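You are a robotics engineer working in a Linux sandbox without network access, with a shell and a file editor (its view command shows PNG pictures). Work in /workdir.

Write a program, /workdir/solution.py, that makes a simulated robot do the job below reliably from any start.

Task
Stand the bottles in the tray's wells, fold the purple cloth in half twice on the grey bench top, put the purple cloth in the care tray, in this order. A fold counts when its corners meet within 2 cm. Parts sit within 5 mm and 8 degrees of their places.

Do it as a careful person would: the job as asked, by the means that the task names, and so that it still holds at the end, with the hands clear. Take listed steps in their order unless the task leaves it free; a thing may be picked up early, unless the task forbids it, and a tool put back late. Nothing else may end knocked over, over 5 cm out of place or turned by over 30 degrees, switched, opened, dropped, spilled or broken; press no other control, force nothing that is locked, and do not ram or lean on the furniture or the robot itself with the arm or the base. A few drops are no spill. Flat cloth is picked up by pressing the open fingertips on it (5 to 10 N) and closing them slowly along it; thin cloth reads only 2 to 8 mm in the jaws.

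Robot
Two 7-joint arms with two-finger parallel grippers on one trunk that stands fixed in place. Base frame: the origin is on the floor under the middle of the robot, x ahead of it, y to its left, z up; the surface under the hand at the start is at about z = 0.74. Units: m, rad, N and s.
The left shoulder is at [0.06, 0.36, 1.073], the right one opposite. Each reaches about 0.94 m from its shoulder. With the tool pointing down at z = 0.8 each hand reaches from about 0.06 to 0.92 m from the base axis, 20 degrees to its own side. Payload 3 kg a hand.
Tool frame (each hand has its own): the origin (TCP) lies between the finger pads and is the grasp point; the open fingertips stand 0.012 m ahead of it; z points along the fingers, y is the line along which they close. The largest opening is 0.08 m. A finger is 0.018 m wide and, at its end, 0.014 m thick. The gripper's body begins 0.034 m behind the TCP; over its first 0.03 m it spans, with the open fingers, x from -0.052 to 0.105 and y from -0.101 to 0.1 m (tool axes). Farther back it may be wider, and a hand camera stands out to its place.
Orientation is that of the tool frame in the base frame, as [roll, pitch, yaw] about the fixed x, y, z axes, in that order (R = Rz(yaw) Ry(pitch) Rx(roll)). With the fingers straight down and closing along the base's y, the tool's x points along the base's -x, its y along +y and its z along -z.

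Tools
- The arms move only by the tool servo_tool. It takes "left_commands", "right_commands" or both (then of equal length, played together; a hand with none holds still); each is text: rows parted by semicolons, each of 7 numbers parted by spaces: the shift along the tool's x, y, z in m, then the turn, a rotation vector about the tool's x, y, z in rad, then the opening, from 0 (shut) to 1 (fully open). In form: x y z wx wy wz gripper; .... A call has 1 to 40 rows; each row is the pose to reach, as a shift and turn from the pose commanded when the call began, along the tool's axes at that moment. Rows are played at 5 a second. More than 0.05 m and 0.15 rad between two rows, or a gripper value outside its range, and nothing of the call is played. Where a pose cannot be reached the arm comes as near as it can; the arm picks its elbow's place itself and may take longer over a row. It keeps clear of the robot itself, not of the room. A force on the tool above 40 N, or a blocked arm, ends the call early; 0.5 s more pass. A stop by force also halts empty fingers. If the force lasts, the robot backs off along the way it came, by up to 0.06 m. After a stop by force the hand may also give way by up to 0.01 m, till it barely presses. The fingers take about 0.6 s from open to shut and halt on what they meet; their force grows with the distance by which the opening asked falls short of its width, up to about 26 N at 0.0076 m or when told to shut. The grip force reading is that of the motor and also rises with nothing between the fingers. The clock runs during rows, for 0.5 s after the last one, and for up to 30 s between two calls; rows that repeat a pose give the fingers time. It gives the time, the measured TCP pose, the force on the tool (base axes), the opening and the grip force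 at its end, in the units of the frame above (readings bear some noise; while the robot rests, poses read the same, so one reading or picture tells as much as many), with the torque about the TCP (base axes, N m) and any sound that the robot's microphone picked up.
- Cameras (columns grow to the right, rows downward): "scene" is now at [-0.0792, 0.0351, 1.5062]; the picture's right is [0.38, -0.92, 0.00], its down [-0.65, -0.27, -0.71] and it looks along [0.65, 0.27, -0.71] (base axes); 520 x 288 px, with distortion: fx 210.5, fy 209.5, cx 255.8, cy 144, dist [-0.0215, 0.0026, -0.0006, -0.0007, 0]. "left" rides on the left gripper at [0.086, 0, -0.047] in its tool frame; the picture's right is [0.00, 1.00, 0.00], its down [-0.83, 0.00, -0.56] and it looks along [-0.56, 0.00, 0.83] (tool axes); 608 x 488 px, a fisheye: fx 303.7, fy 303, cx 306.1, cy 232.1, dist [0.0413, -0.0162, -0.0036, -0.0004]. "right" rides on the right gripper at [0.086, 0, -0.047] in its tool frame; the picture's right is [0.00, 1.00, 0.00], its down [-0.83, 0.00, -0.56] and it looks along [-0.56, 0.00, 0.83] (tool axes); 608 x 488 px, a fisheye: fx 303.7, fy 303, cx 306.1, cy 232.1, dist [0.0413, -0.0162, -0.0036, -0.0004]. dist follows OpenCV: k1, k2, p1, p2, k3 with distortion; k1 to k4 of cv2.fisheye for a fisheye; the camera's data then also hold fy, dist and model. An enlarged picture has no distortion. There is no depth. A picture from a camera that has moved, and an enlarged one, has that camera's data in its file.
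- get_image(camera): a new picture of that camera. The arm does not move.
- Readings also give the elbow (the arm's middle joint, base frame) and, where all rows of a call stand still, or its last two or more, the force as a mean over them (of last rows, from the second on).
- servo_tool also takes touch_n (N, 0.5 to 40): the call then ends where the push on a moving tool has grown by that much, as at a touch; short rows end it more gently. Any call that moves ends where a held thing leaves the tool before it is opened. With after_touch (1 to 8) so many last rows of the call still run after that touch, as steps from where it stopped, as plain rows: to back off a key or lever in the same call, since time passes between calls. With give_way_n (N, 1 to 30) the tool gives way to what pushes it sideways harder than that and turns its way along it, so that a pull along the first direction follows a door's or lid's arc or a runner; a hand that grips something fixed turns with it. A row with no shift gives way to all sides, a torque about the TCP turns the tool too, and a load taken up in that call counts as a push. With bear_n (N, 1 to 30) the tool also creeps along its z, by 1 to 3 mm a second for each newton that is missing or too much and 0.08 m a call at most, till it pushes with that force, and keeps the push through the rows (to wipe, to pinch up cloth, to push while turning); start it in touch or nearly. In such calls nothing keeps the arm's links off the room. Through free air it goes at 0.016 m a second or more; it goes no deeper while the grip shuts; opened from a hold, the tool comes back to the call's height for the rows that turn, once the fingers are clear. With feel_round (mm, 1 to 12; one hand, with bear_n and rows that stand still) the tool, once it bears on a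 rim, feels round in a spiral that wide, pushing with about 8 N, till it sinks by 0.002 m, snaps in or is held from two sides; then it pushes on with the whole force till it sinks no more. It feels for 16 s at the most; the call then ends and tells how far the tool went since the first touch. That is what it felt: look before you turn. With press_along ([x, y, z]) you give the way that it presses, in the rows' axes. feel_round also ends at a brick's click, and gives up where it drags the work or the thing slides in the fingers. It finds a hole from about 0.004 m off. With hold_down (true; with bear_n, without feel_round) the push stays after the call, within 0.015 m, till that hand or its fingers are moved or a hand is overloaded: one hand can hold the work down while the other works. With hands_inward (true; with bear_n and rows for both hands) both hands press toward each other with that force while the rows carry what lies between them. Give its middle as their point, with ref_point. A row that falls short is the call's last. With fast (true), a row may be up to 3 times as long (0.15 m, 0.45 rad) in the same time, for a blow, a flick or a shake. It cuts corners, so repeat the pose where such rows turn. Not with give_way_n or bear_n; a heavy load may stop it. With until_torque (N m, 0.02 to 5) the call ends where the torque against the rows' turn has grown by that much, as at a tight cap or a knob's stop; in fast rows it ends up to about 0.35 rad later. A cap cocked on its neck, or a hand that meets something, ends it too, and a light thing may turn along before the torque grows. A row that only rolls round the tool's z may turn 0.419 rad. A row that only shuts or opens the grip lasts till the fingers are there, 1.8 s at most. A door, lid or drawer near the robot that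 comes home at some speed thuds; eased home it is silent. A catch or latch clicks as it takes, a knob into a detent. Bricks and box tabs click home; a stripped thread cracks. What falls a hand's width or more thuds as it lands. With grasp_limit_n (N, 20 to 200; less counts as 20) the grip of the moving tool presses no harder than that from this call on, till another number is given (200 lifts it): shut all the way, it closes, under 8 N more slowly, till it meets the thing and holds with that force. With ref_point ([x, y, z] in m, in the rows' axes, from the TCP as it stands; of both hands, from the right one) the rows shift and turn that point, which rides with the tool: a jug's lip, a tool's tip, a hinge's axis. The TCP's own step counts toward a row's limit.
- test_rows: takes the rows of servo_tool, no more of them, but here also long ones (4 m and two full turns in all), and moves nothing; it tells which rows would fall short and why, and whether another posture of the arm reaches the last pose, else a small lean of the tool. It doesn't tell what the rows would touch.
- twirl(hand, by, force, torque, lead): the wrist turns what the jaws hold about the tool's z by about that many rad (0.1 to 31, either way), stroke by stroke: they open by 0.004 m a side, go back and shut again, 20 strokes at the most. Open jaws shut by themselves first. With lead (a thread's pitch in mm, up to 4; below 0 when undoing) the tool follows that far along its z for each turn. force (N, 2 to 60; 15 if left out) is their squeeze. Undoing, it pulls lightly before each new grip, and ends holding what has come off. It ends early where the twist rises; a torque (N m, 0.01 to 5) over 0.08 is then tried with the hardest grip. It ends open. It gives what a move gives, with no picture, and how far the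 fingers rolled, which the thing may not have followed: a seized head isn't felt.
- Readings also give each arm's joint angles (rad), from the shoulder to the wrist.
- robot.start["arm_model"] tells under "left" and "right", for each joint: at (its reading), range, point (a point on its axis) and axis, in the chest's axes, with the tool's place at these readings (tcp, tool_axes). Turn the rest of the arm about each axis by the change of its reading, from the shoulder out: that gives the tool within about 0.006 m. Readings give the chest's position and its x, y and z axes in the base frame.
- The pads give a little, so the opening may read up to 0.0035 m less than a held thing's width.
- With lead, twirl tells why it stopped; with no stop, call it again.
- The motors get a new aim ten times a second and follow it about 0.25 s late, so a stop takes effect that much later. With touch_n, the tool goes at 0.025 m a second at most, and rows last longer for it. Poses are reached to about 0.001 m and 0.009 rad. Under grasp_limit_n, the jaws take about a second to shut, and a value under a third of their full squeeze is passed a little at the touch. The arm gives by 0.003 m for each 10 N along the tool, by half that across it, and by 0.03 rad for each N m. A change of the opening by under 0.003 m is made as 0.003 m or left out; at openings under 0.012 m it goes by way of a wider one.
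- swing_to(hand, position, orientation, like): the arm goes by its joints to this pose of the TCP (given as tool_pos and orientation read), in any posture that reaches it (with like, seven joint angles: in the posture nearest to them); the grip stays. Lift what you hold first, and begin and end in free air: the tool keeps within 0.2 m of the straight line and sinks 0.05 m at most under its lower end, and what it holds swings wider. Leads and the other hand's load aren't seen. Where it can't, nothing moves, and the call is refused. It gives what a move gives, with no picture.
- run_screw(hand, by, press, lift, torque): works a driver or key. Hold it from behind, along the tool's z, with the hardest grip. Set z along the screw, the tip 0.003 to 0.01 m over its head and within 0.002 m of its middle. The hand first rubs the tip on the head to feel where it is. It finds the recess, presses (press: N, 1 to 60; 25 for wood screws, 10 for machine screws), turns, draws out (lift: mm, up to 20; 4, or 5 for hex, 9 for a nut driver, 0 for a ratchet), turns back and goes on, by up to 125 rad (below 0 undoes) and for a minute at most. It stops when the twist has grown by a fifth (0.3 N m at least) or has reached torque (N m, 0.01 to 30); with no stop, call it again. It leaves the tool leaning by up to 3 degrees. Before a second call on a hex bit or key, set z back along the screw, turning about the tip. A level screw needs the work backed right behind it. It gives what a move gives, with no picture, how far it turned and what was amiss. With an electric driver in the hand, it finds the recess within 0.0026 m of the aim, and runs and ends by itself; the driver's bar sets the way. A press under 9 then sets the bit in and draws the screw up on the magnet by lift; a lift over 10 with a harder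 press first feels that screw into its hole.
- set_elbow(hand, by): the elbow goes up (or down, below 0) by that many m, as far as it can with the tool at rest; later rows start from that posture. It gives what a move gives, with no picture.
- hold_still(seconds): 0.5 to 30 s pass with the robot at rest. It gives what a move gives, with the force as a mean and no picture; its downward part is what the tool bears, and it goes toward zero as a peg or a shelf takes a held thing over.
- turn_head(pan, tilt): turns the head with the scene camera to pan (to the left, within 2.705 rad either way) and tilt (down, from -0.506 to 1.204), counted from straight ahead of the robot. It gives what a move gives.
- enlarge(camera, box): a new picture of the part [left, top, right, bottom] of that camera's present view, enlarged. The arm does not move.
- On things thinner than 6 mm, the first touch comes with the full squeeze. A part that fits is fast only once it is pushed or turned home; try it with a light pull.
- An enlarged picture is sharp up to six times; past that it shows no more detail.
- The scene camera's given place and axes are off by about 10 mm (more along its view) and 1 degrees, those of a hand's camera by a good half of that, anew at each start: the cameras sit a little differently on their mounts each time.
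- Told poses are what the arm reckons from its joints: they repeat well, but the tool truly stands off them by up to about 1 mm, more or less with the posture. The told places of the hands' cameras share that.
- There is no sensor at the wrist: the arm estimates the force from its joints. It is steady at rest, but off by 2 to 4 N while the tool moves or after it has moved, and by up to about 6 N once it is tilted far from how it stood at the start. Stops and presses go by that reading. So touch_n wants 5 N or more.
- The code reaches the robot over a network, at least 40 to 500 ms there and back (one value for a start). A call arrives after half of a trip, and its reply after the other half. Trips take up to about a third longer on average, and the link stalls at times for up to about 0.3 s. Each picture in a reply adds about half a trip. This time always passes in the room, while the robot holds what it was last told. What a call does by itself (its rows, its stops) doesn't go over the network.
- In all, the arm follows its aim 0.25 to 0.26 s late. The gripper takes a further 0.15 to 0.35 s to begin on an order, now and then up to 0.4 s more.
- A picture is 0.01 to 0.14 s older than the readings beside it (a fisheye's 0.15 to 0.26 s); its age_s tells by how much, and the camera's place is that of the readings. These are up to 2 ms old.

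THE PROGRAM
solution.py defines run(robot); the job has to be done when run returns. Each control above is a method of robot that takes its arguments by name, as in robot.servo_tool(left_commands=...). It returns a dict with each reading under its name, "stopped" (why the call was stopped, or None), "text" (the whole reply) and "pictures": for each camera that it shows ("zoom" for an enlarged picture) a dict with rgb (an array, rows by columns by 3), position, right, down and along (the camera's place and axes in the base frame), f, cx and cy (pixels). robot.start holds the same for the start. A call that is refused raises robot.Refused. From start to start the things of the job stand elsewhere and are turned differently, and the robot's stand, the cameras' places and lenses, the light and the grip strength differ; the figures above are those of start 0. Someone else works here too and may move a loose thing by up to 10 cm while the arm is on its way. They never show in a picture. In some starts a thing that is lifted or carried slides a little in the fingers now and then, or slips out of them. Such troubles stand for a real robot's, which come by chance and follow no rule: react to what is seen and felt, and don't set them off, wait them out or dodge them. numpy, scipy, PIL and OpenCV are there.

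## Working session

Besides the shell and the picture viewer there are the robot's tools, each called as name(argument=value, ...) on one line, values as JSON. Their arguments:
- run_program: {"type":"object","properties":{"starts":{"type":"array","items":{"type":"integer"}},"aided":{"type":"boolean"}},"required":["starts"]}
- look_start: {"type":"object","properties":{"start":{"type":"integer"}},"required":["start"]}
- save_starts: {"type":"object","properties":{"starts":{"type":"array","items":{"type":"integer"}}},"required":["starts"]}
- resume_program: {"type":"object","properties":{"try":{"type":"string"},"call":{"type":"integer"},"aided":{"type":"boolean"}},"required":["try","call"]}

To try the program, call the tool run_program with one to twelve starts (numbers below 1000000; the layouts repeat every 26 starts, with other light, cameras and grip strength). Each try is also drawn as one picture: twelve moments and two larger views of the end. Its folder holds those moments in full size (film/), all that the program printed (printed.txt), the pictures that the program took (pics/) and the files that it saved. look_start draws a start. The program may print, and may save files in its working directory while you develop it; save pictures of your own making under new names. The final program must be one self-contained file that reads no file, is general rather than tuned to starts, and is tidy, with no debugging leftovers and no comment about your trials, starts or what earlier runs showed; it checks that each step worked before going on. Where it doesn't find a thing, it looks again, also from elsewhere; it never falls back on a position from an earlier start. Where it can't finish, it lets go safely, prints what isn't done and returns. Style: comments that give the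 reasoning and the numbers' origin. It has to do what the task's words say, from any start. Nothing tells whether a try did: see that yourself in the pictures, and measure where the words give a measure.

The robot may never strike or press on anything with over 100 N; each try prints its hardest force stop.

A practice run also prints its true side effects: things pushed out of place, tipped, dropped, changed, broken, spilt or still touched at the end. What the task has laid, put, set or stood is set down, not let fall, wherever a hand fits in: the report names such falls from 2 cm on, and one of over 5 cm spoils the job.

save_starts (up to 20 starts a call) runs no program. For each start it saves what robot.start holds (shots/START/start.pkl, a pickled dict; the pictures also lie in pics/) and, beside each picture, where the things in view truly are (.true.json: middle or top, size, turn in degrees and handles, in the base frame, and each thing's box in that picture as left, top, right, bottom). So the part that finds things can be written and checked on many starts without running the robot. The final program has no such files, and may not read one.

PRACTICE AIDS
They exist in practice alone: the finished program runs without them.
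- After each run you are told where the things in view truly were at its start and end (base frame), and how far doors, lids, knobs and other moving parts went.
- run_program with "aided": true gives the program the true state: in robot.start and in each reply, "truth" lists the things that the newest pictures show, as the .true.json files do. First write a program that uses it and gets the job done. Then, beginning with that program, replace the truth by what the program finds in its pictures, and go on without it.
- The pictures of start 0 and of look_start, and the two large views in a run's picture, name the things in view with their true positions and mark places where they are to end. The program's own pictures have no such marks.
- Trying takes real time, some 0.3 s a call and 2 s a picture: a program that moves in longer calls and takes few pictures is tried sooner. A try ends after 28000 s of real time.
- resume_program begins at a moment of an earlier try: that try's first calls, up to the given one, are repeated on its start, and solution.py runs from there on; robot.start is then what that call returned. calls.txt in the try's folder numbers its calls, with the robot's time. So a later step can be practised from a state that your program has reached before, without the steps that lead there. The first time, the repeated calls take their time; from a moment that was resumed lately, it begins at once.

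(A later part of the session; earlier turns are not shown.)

```bash
cd /workdir && cat src/p3_bottles.py
```

```text
# ------------------------------------------------------------------------------ the bottle step

FINGER_ROOM = 0.012         # what the open jaws leave on either side of a bottle
CAP_OPENING = 2 * (Bottle.CAP_RADIUS + FINGER_ROOM)
FOOT_CLEARANCE = 0.015      # a carried bottle just passes over leads and their plugs
STANDOFF = 0.07             # from this far back the camera sees a whole bottle


def poses_round(hand, point, lean, obstacles, strain=0.0):
    """The poses at a point with this lean that are in reach and clear, the best first."""
    ahead = bearing(point - SHOULDER[hand])
    choices = []
    for turn in SIDE[hand] * np.arange(-3.2, 1.5, 0.2):
        pose = pose_at(point, point[2], ahead + turn, lean)
        near = (pose, backed_off(pose, STANDOFF), raised(pose, 0.96))
        if all(reach_left(hand, p, strain) > 0 for p in near):
            gap = min(hand_clearance(p, CAP_OPENING, obstacles)
                      for p in (pose, backed_off(pose, STANDOFF / 2)))
            if gap > 0.002:
                choices.append((min(gap, 0.015) - 0.002 * abs(wrap(pose[3])), pose))
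    return ranked(choices)


def plan_carry(bench, hand, bottle, start, goal):
    """Poses to take a bottle by its cap and to set its foot on a goal, as upright as reach allows.

    A bottle is round, so the hand may turn on the way; only its lean has to stay.
    """
    obstacles = bench.obstacles(but=bottle)
    start, goal = start + bottle.grip_height * UP, goal + bottle.grip_height * UP
    for strain, lean in product((0.0, 0.008, 0.015), (0.0, 0.25, 0.45, -0.45, 0.65, -0.65, 0.9, -0.9)):
        takes = poses_round(hand, start, lean, obstacles, strain)
        puts = takes and poses_round(hand, goal, lean, obstacles)
        if puts:
            return takes[0], puts[0]
    return None


def relay_place(bench, bottle):
    """A clear spot for a bottle, which both hands reach without folding their arms tight."""
    room = ndimage.distance_transform_edt(bench.bare & ~bench.cloth) * WORKSPACE.cell
    room = np.minimum(room, 0.06)
    away = {other: length(WORKSPACE.xy - foot[:2]) for other, (foot, _) in bench.bottles.items()}
    room = np.min([room] + [away[other] - 0.04 for other in BOTTLES if other != bottle], axis=0)
    near, far = np.sort([length(WORKSPACE.xy - SHOULDER[hand][:2]) for hand in HANDS], axis=0)
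    score = room - np.maximum(far - 0.74, 0) - 0.5 * np.maximum(0.55 - near, 0) - 0.02 * away[bottle]
    return WORKSPACE.place(np.unravel_index(score.argmax(), score.shape))


def carrying_route(bench, hand, bottle, start, goal):
    """Poses that carry a bottle round what is in its way, as low as may be.

    Should it slip out of the fingers, it then drops a finger's width and stays upright.
    """
    obstacles = bench.obstacles(but=bottle)
    way = (goal - start)[:2]
    u = np.linspace(0, 1, 200)[:, None]
    choices = []
    for share, bulge in product((0.15, 0.5, 0.85), np.arange(-0.9, 0.91, 0.1)):
        curve = start + u * (goal - start)
        curve[:, :2] += 2 * u * (1 - u) * ((share - 0.5) * way + bulge * across(way))
        # Evenly spaced at one row each: 0.11 m or 0.5 rad a second.
        rows = np.r_[0, np.cumsum(length(np.diff(curve, axis=0) * [45, 45, 0, 10, 0, 0]))]
        poses = curve[np.searchsorted(rows, np.linspace(0, rows[-1], int(rows[-1]) + 3)[:-1])]
        poses = np.vstack([poses, goal])
        near = length(poses[:, None, :2] - obstacles[:, :2]) < bottle.radius + 0.022
        tops = np.where(near, obstacles[:, 2], BENCH_Z).max(1)
        feet = (tops - 0.02 * np.abs(np.subtract.outer(*2 * [np.arange(len(tops))]))).max(1)
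        poses[:, 2] = feet + FOOT_CLEARANCE + bottle.grip_height
        cost = ((feet - BENCH_Z + 0.01)**2 + 0.0003 * (1 - WORKSPACE.read(bench.bare, poses[:, :2]))).sum()
        over_bench = poses[:, 0].min() > min(bench.edge + 0.05, start[0] - 0.003, goal[0] - 0.003)
        in_reach = min(reach_left(hand, pose) for pose in poses) > min(reach_left(hand, start), 0)
        choices.append((cost + (not over_bench) + (not in_reach) * (1 + abs(bulge)), poses))
    poses = min(choices, key=lambda choice: choice[0])[1]
    for pose in poses:
        # The hand has to pass the other bottles, too.
        while hand_clearance(pose, 2 * Bottle.CAP_RADIUS, obstacles) < 0.006:
            pose[2] += 0.005
    poses[:, 2] = ndimage.maximum_filter1d(poses[:, 2], 2, origin=-1)
    return poses


def holds_bottle(rig, hand, radius=Bottle.CAP_RADIUS):
    """Whether the jaws are shut on a round thing of this radius. Their pads give by 1.5 mm."""
    return abs(rig.width(hand) - 2 * radius + 0.0015) < 0.004


def let_go_of_bottle(rig, hand):
    rig.grip({hand: min(rig.width(hand) + 2 * FINGER_ROOM, FULL_OPENING)})
    rig.move(hand, backed_off(rig.aim[hand], STANDOFF), speed=0.15)


def grip_bottle(rig, hand, bottle, pose, radius=Bottle.CAP_RADIUS):
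    rig.move(hand, pose, speed=0.15)
    rig.grip({hand: 0.0})
    if not holds_bottle(rig, hand, radius):
        let_go_of_bottle(rig, hand)
        raise Setback(f"the fingers missed the {bottle.name}")


def take_bottle(rig, hand, bottle, pose):
    """Come close, look again in case the bottle was moved meanwhile, and grip its cap."""
    rig.opening[hand] = CAP_OPENING
    rig.travel(hand, backed_off(pose, STANDOFF))
    floor, half = pose[2] - bottle.grip_height, bottle.height / 2
    for _ in range(3):
        picture = rig.look_closely(hand, cube(at_height(pose, floor + half), [0.035, 0.035, half + 0.01]))
        xy, share = fit_bottle(picture, bottle, pose[:2], floor)
        if share < 0.35:
            raise Setback(f"the {bottle.name} is not where it was seen")
        miss, pose = length(xy - pose[:2]), np.r_[xy, pose[2:]]
        if miss < 0.004:
            break
        rig.move(hand, backed_off(pose, STANDOFF))
    grip_bottle(rig, hand, bottle, pose)


def held_bottle(rig, hand, bottle):
    """The held bottle's foot, by a close look. It may have slid down and swung in the fingers."""
    grip = rig.pose(hand)[:3]
    picture = rig.look_closely(hand, cube(grip - (bottle.grip_height - 0.04) * UP, [0.03, 0.03, 0.04]))
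    guesses = [(grip - bottle.grip_height * UP, UP)]
    guesses += [(grip - (bottle.grip_height + 0.01) * axis, axis)
                for axis in unit(at_height(0.13 * heading(np.arange(6) * np.pi / 3), 1))]
    foot, _, share = best_fit([picture], bottle, guesses, held=True)
    # True fits have a share of 0.8 to 1; one that takes the wrong rim for the label's, 0.6 or so.
    return foot if share > 0.7 else guesses[0][0]


def carry_bottle(bench, hand, bottle, put):
    rig = bench.rig
    rig.move(hand, *carrying_route(bench, hand, bottle, rig.aim[hand], put))
    if not holds_bottle(rig, hand):
        raise Setback(f"the {bottle.name} slipped out of the fingers")


def set_on_bench(bench, hand, bottle, put):
    carry_bottle(bench, hand, bottle, put)
    bench.rig.touch_down(hand, put[2] - 0.003)
    let_go_of_bottle(bench.rig, hand)


def set_in_well(bench, bottle, put):
    """Line the held bottle up with its well by sight, and lower it. Returns whether it went in."""
    rig = bench.rig
    carry_bottle(bench, "left", bottle, put)
    # Seen by the same camera from the same place, well and bottle share their errors.
    tray, share = fit_tray(bench.tray, rig.look_closely("left", tray_box(bench.tray)))
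    middle = on_tray(tray if share > 0.4 else bench.tray, bottle.well)
    for nudge in ([0, 0], *(1.2 * WELL_PLAY * heading(np.arange(5) * 0.8 * np.pi))):
        foot = held_bottle(rig, "left", bottle)
        over = shifted(rig.pose("left"), middle + nudge - foot[:2])
        rig.move("left", over, speed=0.15)
        rig.settle("left", over)
        seated = over[2] - (foot[2] - TRAY_FLOOR_Z)
        rig.touch_down("left", seated - 0.004)
        if not holds_bottle(rig, "left"):
            raise Setback(f"the {bottle.name} slipped out of the fingers")
        # The well is 25 mm deep, so a bottle that has met the rim is that much too high.
        if rig.pose("left")[2] < seated + 0.012:
            let_go_of_bottle(rig, "left")
            bench.seated.add(bottle)
            return True
        rig.move("left", over, speed=0.15)
    return False


def righting_route(take, put):
    """Lift a fallen bottle over the tray's rim, swing it round to its new place, and tip it up."""
    high = max(take[2] + 0.06, put[2] + 0.015)
    return [raised(take, high), pose_at(put, high, put[3], take[4]), raised(put, high),
            shifted(put, [0, 0, 0.012])]


def way_out(put):
    """Back off a bottle that was stood up sideways, rise, and point the fingers down again."""
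    back = backed_off(put, STANDOFF)
    return [back, raised(back, CRUISE_Z), pose_at(put, 1.0, put[3])]


def plan_righting(bench, bottle, foot, axis):
    """A hand, its poses and its hold's radius, to stand a fallen bottle on a clear spot by its cap.

    Where the cap can't be got at, the bottle is taken by its body and only laid there. Gives
    None if there is no room for that either.
    """
    rig, place = bench.rig, relay_place(bench, bottle)
    # A hand that leans so far may meet the bench top itself.
    obstacles = np.vstack([bench.obstacles(but=bottle),
                           at_height(WORKSPACE.xy[::4, ::4].reshape(-1, 2), BENCH_Z)])
    fallen = np.arccos(axis[2])
    for along, radius, leans, turn, z in (
            (bottle.grip_height, bottle.CAP_RADIUS, (0.25, 0.0, 0.55), fallen, bottle.grip_height),
            (bottle.LABEL_FROM, bottle.radius, (0.0, -0.3, -0.6), 0.0, bottle.radius + 0.004)):
        hold = foot + along * axis
        hold[2] = max(hold[2], ground(bench.tray, hold[:2]) + FINGERTIP + 0.005)
        choices = []
        # The camera is beyond the cap's end or over the foot; the fingers lean toward the foot.
        for hand, beyond, lean, turns in product(HANDS, (1, -1), leans, (-1, 0, 1)):
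            lean = min(lean, fallen)
            take = pose_at(hold, hold[2], bearing(-beyond * axis) + 2 * np.pi * turns, beyond * lean)
            reach = min(reach_left(hand, pose, 0.008) for pose in (take, backed_off(take, STANDOFF)))
            if reach > 0 and hand_clearance(take, 2 * (radius + FINGER_ROOM), obstacles) > 0:
                for put in poses_round(hand, at_height(place, BENCH_Z + z), beyond * (lean - turn),
                                       obstacles)[::2]:
                    # The wrist has most to spare with the fingers pointing away from the shoulder.
                    outward = tool_axes(put)[:2, 2] @ unit(place - SHOULDER[hand][:2])
                    choices.append((3 * lean + beyond + outward - abs(put[3] - take[3]) / 3,
                                    (hand, take, put)))
        for hand, take, put in ranked(choices)[:20]:
            if rig.can_follow(hand, [*rig.way_to(hand, backed_off(take, STANDOFF)), take,
                                     *righting_route(take, put), *way_out(put)]):
                return hand, take, put, radius
    return None


def roll_clear(bench, bottle, foot, axis):
    """Roll a fallen bottle under the shut fingertips, away from what hems it in."""
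    rig, obstacles = bench.rig, bench.obstacles(but=bottle)
    crest = foot + bottle.LABEL_FROM * axis + (bottle.radius + FINGERTIP) * UP
    way = max(np.outer([1, -1], np.cross(UP, axis)),
              key=lambda way: length(crest + 0.03 * way - obstacles).min())
    for hand in HANDS:
        for pose in poses_round(hand, crest - 0.005 * way + 0.005 * UP, 0.0, obstacles, 0.008)[:1]:
            rig.opening[hand] = 0.0
            rig.travel(hand, pose)
            slide(rig, {hand: shifted(pose, 0.035 * way)})
            return
    raise Setback(f"no hand can get at the fallen {bottle.name}")


def right_bottle(bench, bottle, foot, axis):
    """Stand a fallen bottle up again on the bench."""
    rig = bench.rig
    rig.park(*HANDS)
    plan = plan_righting(bench, bottle, foot, axis)
    if plan is None:
        roll_clear(bench, bottle, foot, axis)
        return
    hand, take, put, radius = plan
    rig.opening[hand] = 2 * (radius + FINGER_ROOM)
    rig.travel(hand, backed_off(take, STANDOFF))
    grip_bottle(rig, hand, bottle, take, radius)
    rig.move(hand, *righting_route(take, put), speed=0.15)
    rig.touch_down(hand, put[2] - 0.005)
    let_go_of_bottle(rig, hand)
    rig.move(hand, *way_out(put)[1:])


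def move_bottle(bench, bottle, foot):
    """Take a standing bottle into its well, or else to where the left hand reaches it easily."""
    rig = bench.rig
    plan = plan_carry(bench, "left", bottle, foot, well_floor(bench.tray, bottle))
    if plan is not None and abs(plan[0][4]) < 0.3 and reach_left("left", plan[0]) > 0:
        rig.park("right")
        take_bottle(rig, "left", bottle, plan[0])
        taken = rig.aim["left"]
        if not set_in_well(bench, bottle, plan[1]):
            set_on_bench(bench, "left", bottle, taken)
            bench.find_tray()
            raise Setback(f"the {bottle.name} would not go into its well")
        return
    relay = at_height(relay_place(bench, bottle), BENCH_Z)
    plans = {hand: plan_carry(bench, hand, bottle, foot, relay) for hand in HANDS}
    able = [hand for hand in HANDS if plans[hand] is not None]
    if not able:
        raise Setback(f"no hand can get at the {bottle.name}")
    hand = min(able, key=lambda hand: abs(plans[hand][0][4]) - reach_left(hand, plans[hand][0]))
    rig.park(OTHER[hand])
    take_bottle(rig, hand, bottle, plans[hand][0])
    set_on_bench(bench, hand, bottle, plans[hand][1])


class Bottles:
    """The bottle step. Every move starts from a fresh look over the bench."""

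    def __init__(self, bench):
        self.bench = bench
        self.failures = dict.fromkeys(BOTTLES, 0)

    def advance(self):
        """Look, and take the next bottle a stage on. Returns True once all stand in their wells."""
        bench = self.bench
        bench.find_bottles()
        left_over = [bottle for bottle in BOTTLES if bottle not in bench.seated]
        if not left_over:
            return True
        # One that has fallen or given trouble waits: the others may be in the hand's way.
        bottle = min(left_over, key=lambda bottle: self.failures[bottle] // 2 - bench.bottles[bottle][1][2])
        foot, axis = bench.bottles[bottle]
        self.failures[bottle] += 1
        if axis[2] < 0.5 or past_tray(bench.tray, foot[:2]) < 0.02 or self.failures[bottle] > 2:
            foot, axis = bench.inspect_bottle(bottle)
        if axis[2] < 0.985:
            right_bottle(bench, bottle, foot, axis)
        elif length(foot - well_floor(bench.tray, bottle)) < 0.008:
            bench.seated.add(bottle)
        else:
            move_bottle(bench, bottle, foot)
        self.failures[bottle] = 0
        return False
```

run_program(starts=[27,28,29,30,32,34], aided=true)

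```text
start 27: the program ran to its end; ended at 344 s after 185 calls; force stops 0; side effects: none; picture: runs/060_start27/film.png
truly, at the start (base frame, m): care tray middle [0.689, 0.408, 0.755], turned 97.0 degrees; polish bottle middle [0.607, -0.142, 0.795], turned 56.0 degrees; cleaner bottle middle [0.737, -0.103, 0.789], turned 100.0 degrees; oil bottle middle [0.544, 0.225, 0.783], turned 33.0 degrees; purple cloth middle [0.702, 0.105, 0.758], its own corners [[0.623, 0.108, 0.741], [0.658, 0.025, 0.744], [0.735, 0.132, 0.77], [0.624, 0.167, 0.741]], 24% lying open; grey bench top top [0.749, -0.467, 0.74], turned -90.0 degrees; tray top [0.717, 0.412, 0.745], turned 97.0 degrees; red lead middle [0.631, -0.245, 0.743]; red plug middle [0.531, -0.225, 0.746], turned -90.0 degrees; red plug middle [0.531, -0.265, 0.746], turned -90.0 degrees; yellow lead middle [0.63, -0.33, 0.743]; yellow plug middle [0.531, -0.31, 0.746], turned -90.0 degrees; yellow plug middle [0.531, -0.35, 0.746], turned -90.0 degrees
truly, at the end (base frame, m): care tray middle [0.689, 0.408, 0.755], turned 97.0 degrees; polish bottle middle [0.589, 0.327, 0.8], turned 58.0 degrees; cleaner bottle middle [0.579, 0.399, 0.794], turned -158.0 degrees; oil bottle middle [0.571, 0.466, 0.788], turned 7.0 degrees; purple cloth middle [0.702, 0.105, 0.758], its own corners [[0.623, 0.108, 0.741], [0.658, 0.025, 0.744], [0.735, 0.132, 0.77], [0.624, 0.167, 0.741]], 24% lying open; tray top [0.717, 0.412, 0.745], turned 97.0 degrees; orange lead middle [0.51, -0.56, 0.743]; tape tray middle [0.27, 0.624, 0.757], turned 0.0 degrees; orange plug middle [0.49, -0.461, 0.746], turned 180.0 degrees; orange plug middle [0.53, -0.461, 0.746], turned -180.0 degrees; blue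 plug middle [0.531, -0.72, 0.746], turned -90.0 degrees; blue plug middle [0.531, -0.76, 0.746], turned -90.0 degrees; modular synthesizer middle [0.67, -0.535, 0.772], turned -90.0 degrees; green plug middle [0.531, -0.805, 0.746], turned -90.0 degrees; yellow plug middle [0.531, -0.35, 0.746], turned -90.0 degrees
Setback: test drop
Setback: test drop
Setback: test drop
True

start 28: the program ran to its end; ended at 760 s after 384 calls; force stops 0; side effects: none; picture: runs/060_start28/film.png
truly, at the start (base frame, m): care tray middle [0.577, 0.42, 0.755], turned -127.0 degrees; polish bottle middle [0.745, 0.027, 0.795], turned 178.0 degrees; cleaner bottle middle [0.469, 0.166, 0.789], turned -61.0 degrees; oil bottle middle [0.515, -0.054, 0.783], turned 144.0 degrees; purple cloth middle [0.554, 0.091, 0.754], its own corners [[0.443, 0.091, 0.741], [0.485, 0.016, 0.741], [0.594, 0.081, 0.743], [0.6, 0.169, 0.741]], 27% lying open; grey bench top top [0.649, -0.467, 0.74], turned -90.0 degrees; tray top [0.555, 0.437, 0.745], turned -127.0 degrees; red plug middle [0.431, -0.225, 0.746], turned -90.0 degrees; red lead middle [0.531, -0.245, 0.743]; red plug middle [0.431, -0.265, 0.746], turned -90.0 degrees; yellow plug middle [0.431, -0.31, 0.746], turned -90.0 degrees; yellow lead middle [0.53, -0.33, 0.743]; yellow plug middle [0.431, -0.35, 0.746], turned -90.0 degrees; tape tray middle [0.17, 0.624, 0.757], turned 0.0 degrees
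truly, at the end (base frame, m): care tray middle [0.577, 0.42, 0.755], turned -127.0 degrees; polish bottle middle [0.717, 0.233, 0.76], turned -127.0 degrees; cleaner bottle middle [0.663, 0.35, 0.794], turned -65.0 degrees; oil bottle middle [0.622, 0.296, 0.788], turned 144.0 degrees; purple cloth middle [0.554, 0.091, 0.754], its own corners [[0.443, 0.091, 0.741], [0.485, 0.016, 0.741], [0.594, 0.081, 0.743], [0.6, 0.169, 0.741]], 27% lying open; tray top [0.555, 0.437, 0.745], turned -127.0 degrees; orange lead middle [0.41, -0.56, 0.743]; orange plug middle [0.39, -0.461, 0.746], turned 180.0 degrees; orange plug middle [0.43, -0.461, 0.746], turned -180.0 degrees; modular synthesizer middle [0.57, -0.535, 0.772], turned -90.0 degrees; blue plug middle [0.431, -0.72, 0.746], turned -90.0 degrees; blue plug middle [0.431, -0.76, 0.746], turned -90.0 degrees; blue lead middle [0.53, -0.74, 0.743]; tape tray middle [0.17, 0.624, 0.757], turned 0.0 degrees; green plug middle [0.431, -0.805, 0.746], turned -90.0 degrees; yellow plug middle [0.431, -0.35, 0.746], turned -90.0 degrees
Setback: test drop
Setback: test drop
Setback: test drop
Setback: no hand can get at the fallen polish bottle
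Setback: no hand can get at the fallen polish bottle
Setback: no hand can get at the fallen polish bottle
Setback: no hand can get at the fallen polish bottle
Setback: no hand can get at the fallen polish bottle
Setback: no hand can get at the fallen polish bottle
Setback: no hand can get at the fallen polish bottle
Setback: no hand can get at the fallen polish bottle
False

start 29: the program ran to its end; ended at 823 s after 432 calls; force stops 0; side effects: none; picture: runs/060_start29/film.png
truly, at the start (base frame, m): care tray middle [0.746, 0.313, 0.755], turned 87.0 degrees; polish bottle middle [0.476, -0.16, 0.795], turned 118.0 degrees; cleaner bottle middle [0.638, -0.03, 0.789], turned -16.0 degrees; oil bottle middle [0.704, -0.005, 0.783], turned 14.0 degrees; purple cloth middle [0.55, 0.069, 0.756], its own corners [[0.444, 0.05, 0.741], [0.5, -0.019, 0.741], [0.631, 0.099, 0.741], [0.512, 0.186, 0.742]], 27% lying open; tray top [0.773, 0.312, 0.745], turned 87.0 degrees; red plug middle [0.481, -0.225, 0.746], turned -90.0 degrees; red lead middle [0.581, -0.245, 0.743]; red plug middle [0.481, -0.265, 0.746], turned -90.0 degrees; yellow plug middle [0.481, -0.31, 0.746], turned -90.0 degrees; yellow lead middle [0.58, -0.33, 0.743]; yellow plug middle [0.481, -0.35, 0.746], turned -90.0 degrees; orange plug middle [0.48, -0.46, 0.746], turned -180.0 degrees; orange plug middle [0.44, -0.46, 0.746], turned -180.0 degrees
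truly, at the end (base frame, m): care tray middle [0.745, 0.313, 0.755], turned 87.0 degrees; polish bottle middle [0.631, 0.251, 0.8], turned 123.0 degrees; cleaner bottle middle [0.634, 0.324, 0.794], turned 47.0 degrees; oil bottle middle [0.639, 0.389, 0.788], turned -63.0 degrees; purple cloth middle [0.55, 0.069, 0.756], its own corners [[0.444, 0.05, 0.741], [0.5, -0.019, 0.741], [0.631, 0.099, 0.741], [0.512, 0.186, 0.742]], 27% lying open; grey bench top top [0.699, -0.467, 0.74], turned -90.0 degrees; tray top [0.773, 0.312, 0.745], turned 87.0 degrees; orange lead middle [0.46, -0.56, 0.743]; orange plug middle [0.44, -0.46, 0.746], turned -180.0 degrees; orange plug middle [0.48, -0.46, 0.746], turned -180.0 degrees; blue plug middle [0.481, -0.72, 0.746], turned -90.0 degrees; tape tray middle [0.22, 0.624, 0.757], turned 0.0 degrees; modular synthesizer middle [0.62, -0.535, 0.772], turned -90.0 degrees; blue plug middle [0.481, -0.76, 0.746], turned -90.0 degrees; green plug middle [0.481, -0.805, 0.746], turned -90.0 degrees; yellow plug middle [0.481, -0.35, 0.746], turned -90.0 degrees
Setback: test drop
Setback: test drop
Setback: test drop
Setback: a hand fell short of its pose
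True

start 30: the program ran to its end; ended at 589 s after 261 calls; force stops 0; side effects: none; picture: runs/060_start30/film.png
truly, at the start (base frame, m): care tray middle [0.582, 0.48, 0.755], turned 46.0 degrees; polish bottle middle [0.729, -0.016, 0.795], turned -20.0 degrees; cleaner bottle middle [0.568, -0.066, 0.789], turned -22.0 degrees; oil bottle middle [0.543, -0.001, 0.783], turned -48.0 degrees; purple cloth middle [0.604, 0.191, 0.754], its own corners [[0.493, 0.191, 0.741], [0.535, 0.116, 0.741], [0.644, 0.181, 0.743], [0.65, 0.269, 0.741]], 27% lying open; grey bench top top [0.699, -0.367, 0.74], turned -90.0 degrees; tray top [0.602, 0.46, 0.745], turned 46.0 degrees; red lead middle [0.581, -0.145, 0.743]; red plug middle [0.481, -0.125, 0.746], turned -90.0 degrees; red plug middle [0.481, -0.165, 0.746], turned -90.0 degrees; yellow lead middle [0.58, -0.23, 0.743]; yellow plug middle [0.481, -0.21, 0.746], turned -90.0 degrees; yellow plug middle [0.481, -0.25, 0.746], turned -90.0 degrees
truly, at the end (base frame, m): care tray middle [0.582, 0.48, 0.755], turned 46.0 degrees; polish bottle middle [0.456, 0.507, 0.8], turned 26.0 degrees; cleaner bottle middle [0.506, 0.559, 0.794], turned -4.0 degrees; oil bottle middle [0.554, 0.609, 0.788], turned -34.0 degrees; purple cloth middle [0.604, 0.191, 0.754], its own corners [[0.493, 0.191, 0.741], [0.535, 0.116, 0.741], [0.644, 0.181, 0.743], [0.65, 0.269, 0.741]], 27% lying open; tray top [0.602, 0.46, 0.745], turned 46.0 degrees; blue plug middle [0.481, -0.62, 0.746], turned -90.0 degrees; blue plug middle [0.481, -0.66, 0.746], turned -90.0 degrees; orange lead middle [0.46, -0.46, 0.743]; green plug middle [0.481, -0.705, 0.746], turned -90.0 degrees; green plug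 middle [0.481, -0.745, 0.746], turned -90.0 degrees; blue lead middle [0.58, -0.64, 0.743]; teal block middle [0.435, -0.83, 0.77], turned -90.0 degrees; tape tray middle [0.22, 0.724, 0.757], turned 0.0 degrees; orange plug middle [0.44, -0.361, 0.746], turned 180.0 degrees; modular synthesizer middle [0.62, -0.435, 0.772], turned -90.0 degrees
Setback: test drop
Setback: test drop
Setback: test drop
True

start 32: the program ran to its end; ended at 983 s after 464 calls; force stops 0; side effects: none; picture: runs/060_start32/film.png
truly, at the start (base frame, m): care tray middle [0.784, 0.435, 0.755], turned 153.0 degrees; polish bottle middle [0.553, 0.057, 0.795], turned 112.0 degrees; cleaner bottle middle [0.704, -0.103, 0.789], turned 104.0 degrees; oil bottle middle [0.666, 0.043, 0.783], turned -44.0 degrees; purple cloth middle [0.728, 0.154, 0.756], its own corners [[0.64, 0.201, 0.741], [0.653, 0.111, 0.741], [0.801, 0.113, 0.741], [0.731, 0.246, 0.744]], 27% lying open; tray top [0.797, 0.46, 0.745], turned 153.0 degrees; red plug middle [0.581, -0.175, 0.746], turned -90.0 degrees; red plug middle [0.581, -0.215, 0.746], turned -90.0 degrees; yellow plug middle [0.581, -0.26, 0.746], turned -90.0 degrees; red lead middle [0.681, -0.195, 0.743]; yellow plug middle [0.581, -0.3, 0.746], turned -90.0 degrees; yellow lead middle [0.68, -0.28, 0.743]; orange plug middle [0.54, -0.41, 0.746], turned -180.0 degrees; orange plug middle [0.58, -0.41, 0.746], turned -180.0 degrees
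truly, at the end (base frame, m): care tray middle [0.784, 0.435, 0.755], turned 153.0 degrees; polish bottle middle [0.795, 0.306, 0.8], turned 106.0 degrees; cleaner bottle middle [0.68, 0.265, 0.757], turned 153.0 degrees; oil bottle middle [0.636, 0.306, 0.753], turned -27.0 degrees; purple cloth middle [0.728, 0.154, 0.756], its own corners [[0.64, 0.202, 0.741], [0.653, 0.111, 0.741], [0.801, 0.113, 0.741], [0.732, 0.246, 0.744]], 27% lying open; tray top [0.797, 0.46, 0.745], turned 153.0 degrees; tape tray middle [0.32, 0.674, 0.757], turned 0.0 degrees; orange lead middle [0.56, -0.51, 0.743]; blue plug middle [0.581, -0.67, 0.746], turned -90.0 degrees; orange plug middle [0.54, -0.41, 0.746], turned -180.0 degrees; blue plug middle [0.581, -0.71, 0.746], turned -90.0 degrees; tape case middle [0.15, 0.681, 0.774], turned 6.0 degrees; orange plug middle [0.58, -0.41, 0.746], turned -180.0 degrees; green plug middle [0.581, -0.755, 0.746], turned -90.0 degrees; green plug middle [0.581, -0.795, 0.746], turned -90.0 degrees
Setback: test drop
Setback: test drop
Setback: test drop
False

start 34: the program ran to its end; ended at 622 s after 297 calls; force stops 0; side effects: none; picture: runs/060_start34/film.png
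truly, at the start (base frame, m): care tray middle [0.601, 0.406, 0.755], turned -7.0 degrees; polish bottle middle [0.44, -0.143, 0.795], turned 33.0 degrees; cleaner bottle middle [0.544, -0.14, 0.789], turned -28.0 degrees; oil bottle middle [0.342, 0.063, 0.783], turned -58.0 degrees; purple cloth middle [0.601, 0.074, 0.758], its own corners [[0.528, 0.1, 0.741], [0.544, 0.006, 0.745], [0.625, 0.083, 0.778], [0.545, 0.162, 0.741]], 24% lying open; grey bench top top [0.649, -0.467, 0.74], turned -90.0 degrees; tray top [0.598, 0.378, 0.745], turned -7.0 degrees; red lead middle [0.531, -0.245, 0.743]; red plug middle [0.431, -0.225, 0.746], turned -90.0 degrees; red plug middle [0.431, -0.265, 0.746], turned -90.0 degrees; yellow lead middle [0.53, -0.33, 0.743]; yellow plug middle [0.431, -0.31, 0.746], turned -90.0 degrees; yellow plug middle [0.431, -0.35, 0.746], turned -90.0 degrees
truly, at the end (base frame, m): care tray middle [0.601, 0.406, 0.755], turned -7.0 degrees; polish bottle middle [0.547, 0.524, 0.8], turned 27.0 degrees; cleaner bottle middle [0.657, 0.449, 0.762], turned -97.0 degrees; oil bottle middle [0.687, 0.508, 0.788], turned 38.0 degrees; purple cloth middle [0.601, 0.074, 0.758], its own corners [[0.528, 0.1, 0.741], [0.544, 0.006, 0.745], [0.625, 0.083, 0.778], [0.545, 0.162, 0.741]], 24% lying open; tray top [0.598, 0.378, 0.745], turned -7.0 degrees; orange lead middle [0.41, -0.56, 0.743]; orange plug middle [0.39, -0.461, 0.746], turned 180.0 degrees; orange plug middle [0.43, -0.461, 0.746], turned -180.0 degrees; modular synthesizer middle [0.57, -0.535, 0.772], turned -90.0 degrees; blue plug middle [0.431, -0.72, 0.746], turned -90.0 degrees; blue plug middle [0.431, -0.76, 0.746], turned -90.0 degrees; blue lead middle [0.53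, -0.74, 0.743]; tape tray middle [0.17, 0.624, 0.757], turned 0.0 degrees; green plug middle [0.431, -0.805, 0.746], turned -90.0 degrees; yellow plug middle [0.431, -0.35, 0.746], turned -90.0 degrees
Setback: test drop
Setback: test drop
Setback: test drop
Setback: the cleaner bottle can't be made out
Setback: the cleaner bottle can't be made out
Setback: the cleaner bottle can't be made out
Setback: the cleaner bottle can't be made out
Setback: the cleaner bottle can't be made out
Setback: the cleaner bottle can't be made out
Setback: the cleaner bottle can't be made out
Setback: no hand can get at the fallen cleaner bottle
Setback: the cleaner bottle can't be made out
False
```

```bash
cd /workdir && cat src/p0_core.py
```

```text
"""Stand three bottles in the tray's wells, fold the cloth twice, lay it in the tray.

All lengths are in metres and all places in the base frame. A hand's pose is the array
[x, y, z, yaw, lean, roll]; with the three angles at zero the fingers point straight down
and the camera sits on the side of the robot.
"""
from collections import namedtuple
from contextlib import suppress
from itertools import permutations, product

import cv2
import numpy as np
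from scipy import ndimage
from scipy.optimize import least_squares
from scipy.spatial.transform import Rotation

HANDS = ("left", "right")
SIDE = {"left": 1.0, "right": -1.0}
OTHER = {"left": "right", "right": "left"}
UP = np.array([0.0, 0.0, 1.0])

# From the robot's description.
BENCH_Z = 0.74
SHOULDER = {hand: np.array([0.06, 0.36 * SIDE[hand], 1.073]) for hand in HANDS}
FINGERTIP = 0.012                       # the tips stand this far ahead of the TCP
FULL_OPENING = 0.08
CAMERA_AT = np.array([0.086, 0.0, -0.047])
CAMERA_TILT = 0.597                     # a hand's camera looks this far across its fingers
ROW_SHIFT, ROW_TURN = 0.048, 0.14       # just under what one row may do

# At this height the fingertips pass over the tallest bottle with 5 cm to spare.
CRUISE_Z = 0.92

# Where an idle hand waits: over everything on the bench, and out of the other hand's reach.
PARK = {hand: np.array([0.40, 0.58 * SIDE[hand], 1.10, 0, 0, 0]) for hand in HANDS}

# Postures, alike for both arms. With the elbow on top, all joints are far from their stops as
# long as the fingers point down. Tilted near the robot they would line up with the forearm,
# where the wrist has to spin round; by the arm model, an elbow well out keeps 0.4 rad from that.
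ELBOW_UP = [0.0, -0.4, 0.0, 2.4, 0.0, 1.1, 0.0]
ELBOW_OUT = [-1.1, 0.85, 1.5, 2.6, -1.1, 0.8, -0.3]


class Setback(Exception):
    """A step did not work out; the caller looks again and has another go."""


# ------------------------------------------------------------------------------ geometry

def unit(v):
    v = np.asarray(v, float)
    return v / (np.linalg.norm(v, axis=-1, keepdims=True) + 1e-12)


def length(v):
    return np.linalg.norm(v, axis=-1)


def heading(angle):
    return np.stack([np.cos(angle), np.sin(angle)], -1)


def bearing(v):
    return np.arctan2(v[..., 1], v[..., 0])


def wrap(angle, period=2 * np.pi):
    return (angle + period / 2) % period - period / 2


def across(v):
    """A level vector turned a quarter to the left."""
    return np.stack([-v[..., 1], v[..., 0]], -1)


def square_to(axis):
    """Two directions that are square to an axis and to each other."""
    return np.linalg.svd(axis[None])[2][1:]


def at_height(xy, z):
    xy = np.asarray(xy, float)[..., :2]
    return np.concatenate([xy, np.broadcast_to(z, xy.shape[:-1])[..., None]], -1)


def ranked(choices):
    """The things of some (merit, thing) pairs, the best first."""
    return [thing for _, thing in sorted(choices, key=lambda choice: -choice[0])]


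def pose_at(xy, z, yaw=0.0, lean=0.0):
    return np.array([xy[0], xy[1], z, yaw, lean, 0.0])


def shifted(pose, by):
    return pose + np.r_[by, np.zeros(6 - len(by))]


def raised(pose, z):
    return shifted(pose, [0, 0, z - pose[2]])


def backed_off(pose, by):
    return shifted(pose, -by * tool_axes(pose)[:, 2])


def tool_axes(pose):
    """The tool's axes as columns. A positive lean points the fingers away from the camera."""
    turn = Rotation.from_euler("ZYX", [pose[3], -pose[4], pose[5]])
    return turn.as_matrix() * [-1, 1, -1]


def reach_left(hand, pose, strain=0.0):
    """How much reach the arm has to spare at this pose; below zero it is out of reach.

    From the arm model: the last joint's axis is met 0.207 behind the TCP, the wrist lies
    0.088 beside that and can get 0.719 from the shoulder, of which 0.70 is used, or by some
    strain more. The last joint turns 2.08 rad inward and 3.65 outward; the elbow's swing
    takes up some 0.4.
    """
    along = tool_axes(pose)[:, 2]
    out = pose[:3] - 0.207 * along - SHOULDER[hand]
    wrist = out - 0.088 * unit(out - (out @ along) * along)
    inward = SIDE[hand] * (pose[3] - bearing(out))
    return min(0.70 + strain - length(wrist), 0.2 * (1.65 - inward), 0.2 * (inward + 3.3))


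def pose_to_view(point, distance, yaw, lean):
    """The pose whose camera has a point in the clear part of its view, above the fingers."""
    pose = pose_at([0, 0], 0, yaw, lean)
    axes = tool_axes(pose)
    sight = axes @ [-np.sin(CAMERA_TILT - 0.2), 0, np.cos(CAMERA_TILT - 0.2)]
    return shifted(pose, point - distance * sight - axes @ CAMERA_AT)


class Grid:
    """A level raster of the base frame: rows run along x, columns along y."""

    def __init__(self, low, high, cell):
        self.low, self.cell = np.array(low, float), cell
        self.xy = np.stack(np.meshgrid(*(np.arange(a, b, cell) for a, b in zip(low, high)),
                                       indexing="ij"), -1)

    def place(self, index):
        return self.low + np.asarray(index) * self.cell

    def read(self, values, xy):
        index = np.moveaxis((np.asarray(xy) - self.low) / self.cell, -1, 0)
        flat = ndimage.map_coordinates(values.astype(np.float32), index.reshape(2, -1), order=1)
        return flat.reshape(index.shape[1:])


# All of the bench that a hand can get to.
WORKSPACE = Grid((0.24, -0.50), (1.02, 0.86), 0.004)


# ------------------------------------------------------------------------------ pictures

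class Picture:
    """A picture with its lens, and with the camera's pose as corrected for its mount."""

    def __init__(self, data, camera, mount, grey):
        self.data, self.camera, self.grey = data, camera, grey
        self.layers = {}
        self.posts = []             # top and radius of upright things that hide what is behind them
        told = np.stack([data["right"], data["down"], data["along"]], 1)
        self.position = data["position"] + told @ mount[:3]
        self.axes = told @ Rotation.from_rotvec(mount[3:]).as_matrix()
        self.size = np.array(data["rgb"].shape[1::-1])

    def remounted(self, mount):
        twin = Picture(self.data, self.camera, mount, self.grey)
        twin.layers = self.layers
        return twin

    def project(self, points):
        x, y, z = np.moveaxis((points - self.position) @ self.axes, -1, 0)
        lens, k = self.data, self.data.get("dist")
        if lens.get("model") == "fisheye":
            r = np.hypot(x, y) + 1e-12
            t = np.arctan2(r, z)
            scale = t * (1 + k[0] * t**2 + k[1] * t**4 + k[2] * t**6 + k[3] * t**8) / r
        else:
            z = np.maximum(z, 1e-3)
            r2 = np.minimum((x * x + y * y) / z**2, 4.0)
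            scale = (1 + k[0] * r2 + k[1] * r2**2) / z if k is not None else 1 / z
        return np.stack([lens["cx"] + lens["f"] * scale * x,
                         lens["cy"] + lens.get("fy", lens["f"]) * scale * y], -1)

    def sees(self, points):
        """Whether points fall in the frame, clear of the hand's fingers, the dark rim and posts."""
        pixels = self.project(points)
        inside = ((pixels > 2) & (pixels < self.size - 3)).all(-1)
        if self.camera in HANDS:
            x, y, z = np.moveaxis(unit((points - self.position) @ self.axes), -1, 0)
            inside &= (y < 0.24) & (z > 0.50)
        for top, radius in self.posts:
            # How near the line of sight comes to the post's axis, once it is below its top.
            ray, to_top = points - self.position, top - self.position
            nearest = np.clip(ray[..., :2] @ to_top[:2] / length(ray[..., :2])**2,
                              np.clip(to_top[2] / ray[..., 2], 0, 1), 1)
            inside &= length(nearest[..., None] * ray[..., :2] - to_top[:2]) > radius
        return inside

    def pixel_size(self, point):
        return length(point - self.position) / self.data["f"]

    def layer(self, name):
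        """One measure of colour for every pixel, with the bench top as neutral and as 1."""
        if not self.layers:
            smooth = cv2.GaussianBlur(self.data["rgb"].astype(np.float32), (0, 0), 0.8)
            r, g, b = np.moveaxis((smooth + 4) / self.grey.astype(np.float32), -1, 0)
            red, blue = np.log(r / g), np.log(b / g)
            light = (r + g + b) / 3
            self.layers.update(red=red, blue=blue, light=light, dark=-light, unblue=-b,
                               warm=red - blue, tint=np.hypot(red, blue))
        return self.layers[name]

    def read(self, name, pixels):
        return ndimage.map_coordinates(self.layer(name), [pixels[..., 1], pixels[..., 0]],
                                       order=1, mode="nearest")


def bench_grey(data):
    """The bench top's colour to this camera: the median of the neutral pixels that fall on it."""
    plain = Picture(data, None, np.zeros(6), None)
    points = at_height(Grid((0.45, -0.45), (0.90, 0.50), 0.01).xy, BENCH_Z)
    u, v = plain.project(points)[plain.sees(points)].astype(int).T
    colours = data["rgb"][v, u] + 4.0
    tint = np.ptp(np.log(colours), axis=1)
    return np.median(colours[tint <= np.percentile(tint, 60)], axis=0)


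def ramp(value, low, high):
    """0 at low, 1 at high and straight between them: a soft threshold."""
    return np.clip((value - low) / (high - low), 0, 1)


# A stretch of a model's outline: its points, a step outward from each of them, and the layer
# that falls off in that direction.
Edge = namedtuple("Edge", "points outward layer")


def trace(picture, edge, reach):
    """Where, within reach of a modelled edge, the picture has it: pixels, normals, found."""
    pixels = picture.project(edge.points)
    normals = across(unit(np.gradient(pixels, axis=0)))
    outward = picture.project(edge.points + 0.002 * edge.outward) - pixels
    normals *= np.sign((outward * normals).sum(1))[:, None]
    span = max(2.5, reach / picture.pixel_size(edge.points.mean(0)))
    steps = np.arange(-span, span, 0.2)
    values = picture.read(edge.layer, pixels[:, None] + steps[:, None] * normals[:, None])
    fall = -ndimage.gaussian_filter1d(values, 4, axis=1, order=1, mode="nearest") / 0.2
    best = fall.argmax(1)
    # Grain gives slopes of about 0.01 a pixel; a real edge is several times steeper.
    found = (fall.max(1) > 0.03) & (best > 2) & (best < len(steps) - 3) & picture.sees(edge.points)
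    return pixels + steps[best, None] * normals, normals, found


def fit_edges(model, guess, spread, reaches):
    """Fit a model's numbers to the edges in pictures, searching ever more narrowly.

    model(numbers) gives (picture, edge) pairs; spread says how far each number may plausibly
    lie from its guess. Returns the numbers and the share of the visible outline that lies
    within 0.7 mm of an edge, which tells a true fit from a false one.
    """
    guess = np.array(guess, float)
    numbers = guess
    for reach in reaches:
        traced = [trace(picture, edge, reach) for picture, edge in model(numbers)]

        def misfit(trial):
            rows = [((picture.project(edge.points) - pixels) * normals).sum(1)[found]
                    * picture.pixel_size(edge.points[0])
                    for (picture, edge), (pixels, normals, found) in zip(model(trial), traced)]
            return np.concatenate(rows + [0.0003 * (trial - guess) / spread])

        result = least_squares(misfit, numbers, loss="cauchy", f_scale=reach / 5,
                               x_scale=spread, max_nfev=15, gtol=None)
        numbers = result.x
    visible = sum(picture.sees(edge.points).sum() for picture, edge in model(numbers))
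    return numbers, (np.abs(result.fun[:-len(guess)]) < 0.0007).sum() / max(visible, 20)


# ------------------------------------------------------------------------------ the robot

class Rig:
    """The robot's controls in terms of absolute poses and corrected pictures."""

    def __init__(self, robot):
        self.robot = robot
        self.readings = robot.start
        self.aim = {hand: np.zeros(6) for hand in HANDS}
        self.aim = {hand: self.pose(hand) for hand in HANDS}
        self.opening = {hand: FULL_OPENING if self.width(hand) > 0.03 else 0.0 for hand in HANDS}
        self.mount = {camera: np.zeros(6) for camera in (*HANDS, "scene")}
        self.lens, self.grey = {}, {}

    def pose(self, hand):
        axes = Rotation.from_euler("xyz", self.readings[hand + "_orientation"]).as_matrix()
        yaw, pitch, roll = Rotation.from_matrix(axes * [-1, 1, -1]).as_euler("ZYX")
        yaw = self.aim[hand][3] + wrap(yaw - self.aim[hand][3])
        return np.r_[self.readings[hand + "_tool_pos"], yaw, -pitch, roll]

    def width(self, hand):
        return self.readings[hand + "_width"]

    def rows(self, hand, track):
        start, axes = self.aim[hand], tool_axes(self.aim[hand])
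        rows = [[*(pose[:3] - start[:3]) @ axes,
                 *Rotation.from_matrix(axes.T @ tool_axes(pose)).as_rotvec(),
                 opening / FULL_OPENING] for pose, opening in track]
        return "; ".join(" ".join(f"{value:.5f}" for value in row) for row in rows)

    def play(self, tracks, **options):
        """Play a list of (pose, opening) for each hand. Returns why it stopped, or None."""
        for first in range(0, len(next(iter(tracks.values()))), 40):
            part = {hand: track[first:first + 40] for hand, track in tracks.items()}
            self.readings = self.robot.servo_tool(
                **{hand + "_commands": self.rows(hand, track) for hand, track in part.items()},
                **options)
            stopped, short = self.readings["stopped"], False
            for hand, track in part.items():
                self.aim[hand], self.opening[hand] = track[-1]
                measured = self.pose(hand)
                off = measured - self.aim[hand]
                short |= length(off[:3]) > 0.01 or length(off[3:]) > 0.04
                # Rows count from the commanded pose, which a stop or a press leaves elsewhere.
                if length(off[3:]) > 0.016 or "measured one" in (stopped or ""):
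                    self.aim[hand] = measured
                elif length(off[:3]) > 0.003 or stopped or "bear_n" in options:
                    self.aim[hand] = np.r_[measured[:3], self.aim[hand][3:]]
            if stopped or short:
                break
        return stopped

    def legs(self, routes, speed, turn=ROW_TURN):
        """Rows along each hand's poses in turn, with the hands in step and every leg eased."""
        tracks = {hand: [] for hand in routes}
        at = dict(self.aim)
        for goals in zip(*routes.values()):
            ways = {hand: goal - at[hand] for hand, goal in zip(routes, goals)}
            rows = max(max(length(way[:3]) / min(speed / 5, ROW_SHIFT), length(way[3:]) / turn)
                       for way in ways.values())
            count = int(np.ceil(1.3 * rows + 1e-9))
            for u in np.arange(1, count + 1) / count:
                eased = u - 0.25 * np.sin(2 * np.pi * u) / (2 * np.pi)
                for hand, way in ways.items():
                    tracks[hand].append((at[hand] + eased * way, self.opening[hand]))
            at.update(zip(routes, goals))
        return tracks

    def move_hands(self, routes, speed=0.24):
        """Take hands through free air, and make sure that they got there."""
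        # The last row is repeated: a hand's picture is a quarter of a second old.
        tracks = {hand: track + track[-1:] for hand, track in self.legs(routes, speed).items()}
        for _ in range(3):
            stopped = self.play(tracks)
            if stopped:
                raise Setback(stopped)
            misses = np.max([[length((self.pose(hand) - pose) * [1, 1, 1, 0.1, 0.1, 0.1])
                              for pose, _ in track] for hand, track in tracks.items()], axis=0)
            if misses[-1] < 0.008:
                return
            self.raise_elbows(*HANDS)
            rest = {hand: [pose for pose, _ in track[misses.argmin():]] for hand, track in tracks.items()}
            tracks = self.legs(rest, 2 * speed)
        raise Setback("a hand fell short of its pose")

    def can_follow(self, hand, poses):
        """Whether the arm, from the posture it is in, would get through all of these poses."""
        track, at = [], self.aim[hand]
        for pose in poses:
            count = int(max(length((pose - at)[:3]) / 0.2, length((pose - at)[3:]) / 0.5)) + 1
            track += [(at + (pose - at) * (i + 1) / count, 0.0) for i in range(count)]
            at = pose
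        reply = self.robot.test_rows(**{hand + "_commands": self.rows(hand, track[:40])})
        return "fall short" not in reply["text"]

    def move(self, hand, *poses, speed=0.24):
        self.move_hands({hand: poses}, speed)

    def way_to(self, hand, pose):
        """Poses that rise to a safe height, cross over and come down on a pose."""
        return [raised(p, max(p[2], CRUISE_Z)) for p in (self.aim[hand], pose)] + [pose]

    def travel(self, hand, pose):
        self.move(hand, *self.way_to(hand, pose))

    def settle(self, hand, pose):
        """Come onto a pose more closely than one move does, by making up what is missing."""
        for _ in range(3):
            off = pose - self.pose(hand)
            if length(off[:2]) < 0.0004 and length(off[3:]) < 0.006:
                break
            self.move(hand, self.aim[hand] + off, speed=0.08)

    def touch_down(self, hand, z, force=6.0):
        """Go straight down to z at the most. Returns whether something was met."""
        tracks = self.legs({hand: [raised(self.aim[hand], z)]}, speed=0.05)
        return bool(self.play(tracks, touch_n=force))

    def grip(self, openings):
        self.play({hand: [(self.aim[hand], opening)] * 2 for hand, opening in openings.items()})

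    def park(self, *hands):
        routes = {hand: [raised(self.aim[hand], max(self.aim[hand][2], 1.0)), PARK[hand]]
                  for hand in hands if length(self.aim[hand] - PARK[hand]) > 0.01}
        if routes:
            self.move_hands(routes)
        self.unwind(*hands)

    def swing(self, hand, pose, posture):
        """Go to a pose in a chosen posture. Only for an empty hand, high up and far from the other."""
        self.readings = self.robot.swing_to(
            hand=hand, position=pose[:3].tolist(), like=posture,
            orientation=Rotation.from_matrix(tool_axes(pose)).as_euler("xyz").tolist())
        self.aim[hand] = pose
        if self.readings["stopped"]:
            self.aim[hand] = self.pose(hand)
            raise Setback(self.readings["stopped"])

    def unwind(self, *hands):
        """Swing back an arm whose shoulder has turned over, or whose elbow is far out."""
        for hand in hands:
            joints = self.readings[hand + "_joint angles"]
            if abs(joints[0]) > 1.7 or abs(joints[2]) > 0.8:
                # If that is refused the arm works on as it is, with less to spare.
                with suppress(self.robot.Refused):
                    self.swing(hand, self.aim[hand], ELBOW_UP)

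    def raise_elbows(self, *hands):
        """Put elbows back on top. They wander as the hands move, till the arms meet each other."""
        for hand in hands:
            # The third joint is at zero when the elbow is straight over the line to the hand.
            if abs(self.readings[hand + "_joint angles"][2]) > 0.45:
                self.readings = self.robot.set_elbow(hand=hand, by=0.3)

    def look(self, camera):
        data = self.robot.get_image(camera=camera)["pictures"][camera]
        self.lens[camera] = data
        if camera not in self.grey:
            self.grey[camera] = bench_grey(data)
        return Picture(data, camera, self.mount[camera], self.grey[camera])

    def look_closely(self, hand, points):
        """An enlarged picture from a hand's camera that takes in the given points."""
        if hand not in self.lens:
            self.look(hand)
        pose = self.pose(hand)
        axes = tool_axes(pose)
        sin, cos = np.sin(CAMERA_TILT), np.cos(CAMERA_TILT)
        now = dict(self.lens[hand], position=pose[:3] + axes @ CAMERA_AT, right=axes[:, 1],
                   down=axes @ [-cos, 0, -sin], along=axes @ [-sin, 0, cos])
        whole = Picture(now, hand, self.mount[hand], None)
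        pixels = whole.project(np.reshape(points, (-1, 3)))
        low = np.clip(pixels.min(0), 0, whole.size - 60)
        high = np.clip(pixels.max(0), low + 60, whole.size)
        reply = self.robot.enlarge(camera=hand, box=[int(v) for v in (*low, *high)])
        return Picture(reply["pictures"]["zoom"], hand, self.mount[hand], self.grey[hand])


def cube(middle, half):
    """The corners of a box, to say what a picture should take in."""
    signs = np.array([[x, y, z] for x in (-1, 1) for y in (-1, 1) for z in (-1, 1)])
    return middle + signs * half
```

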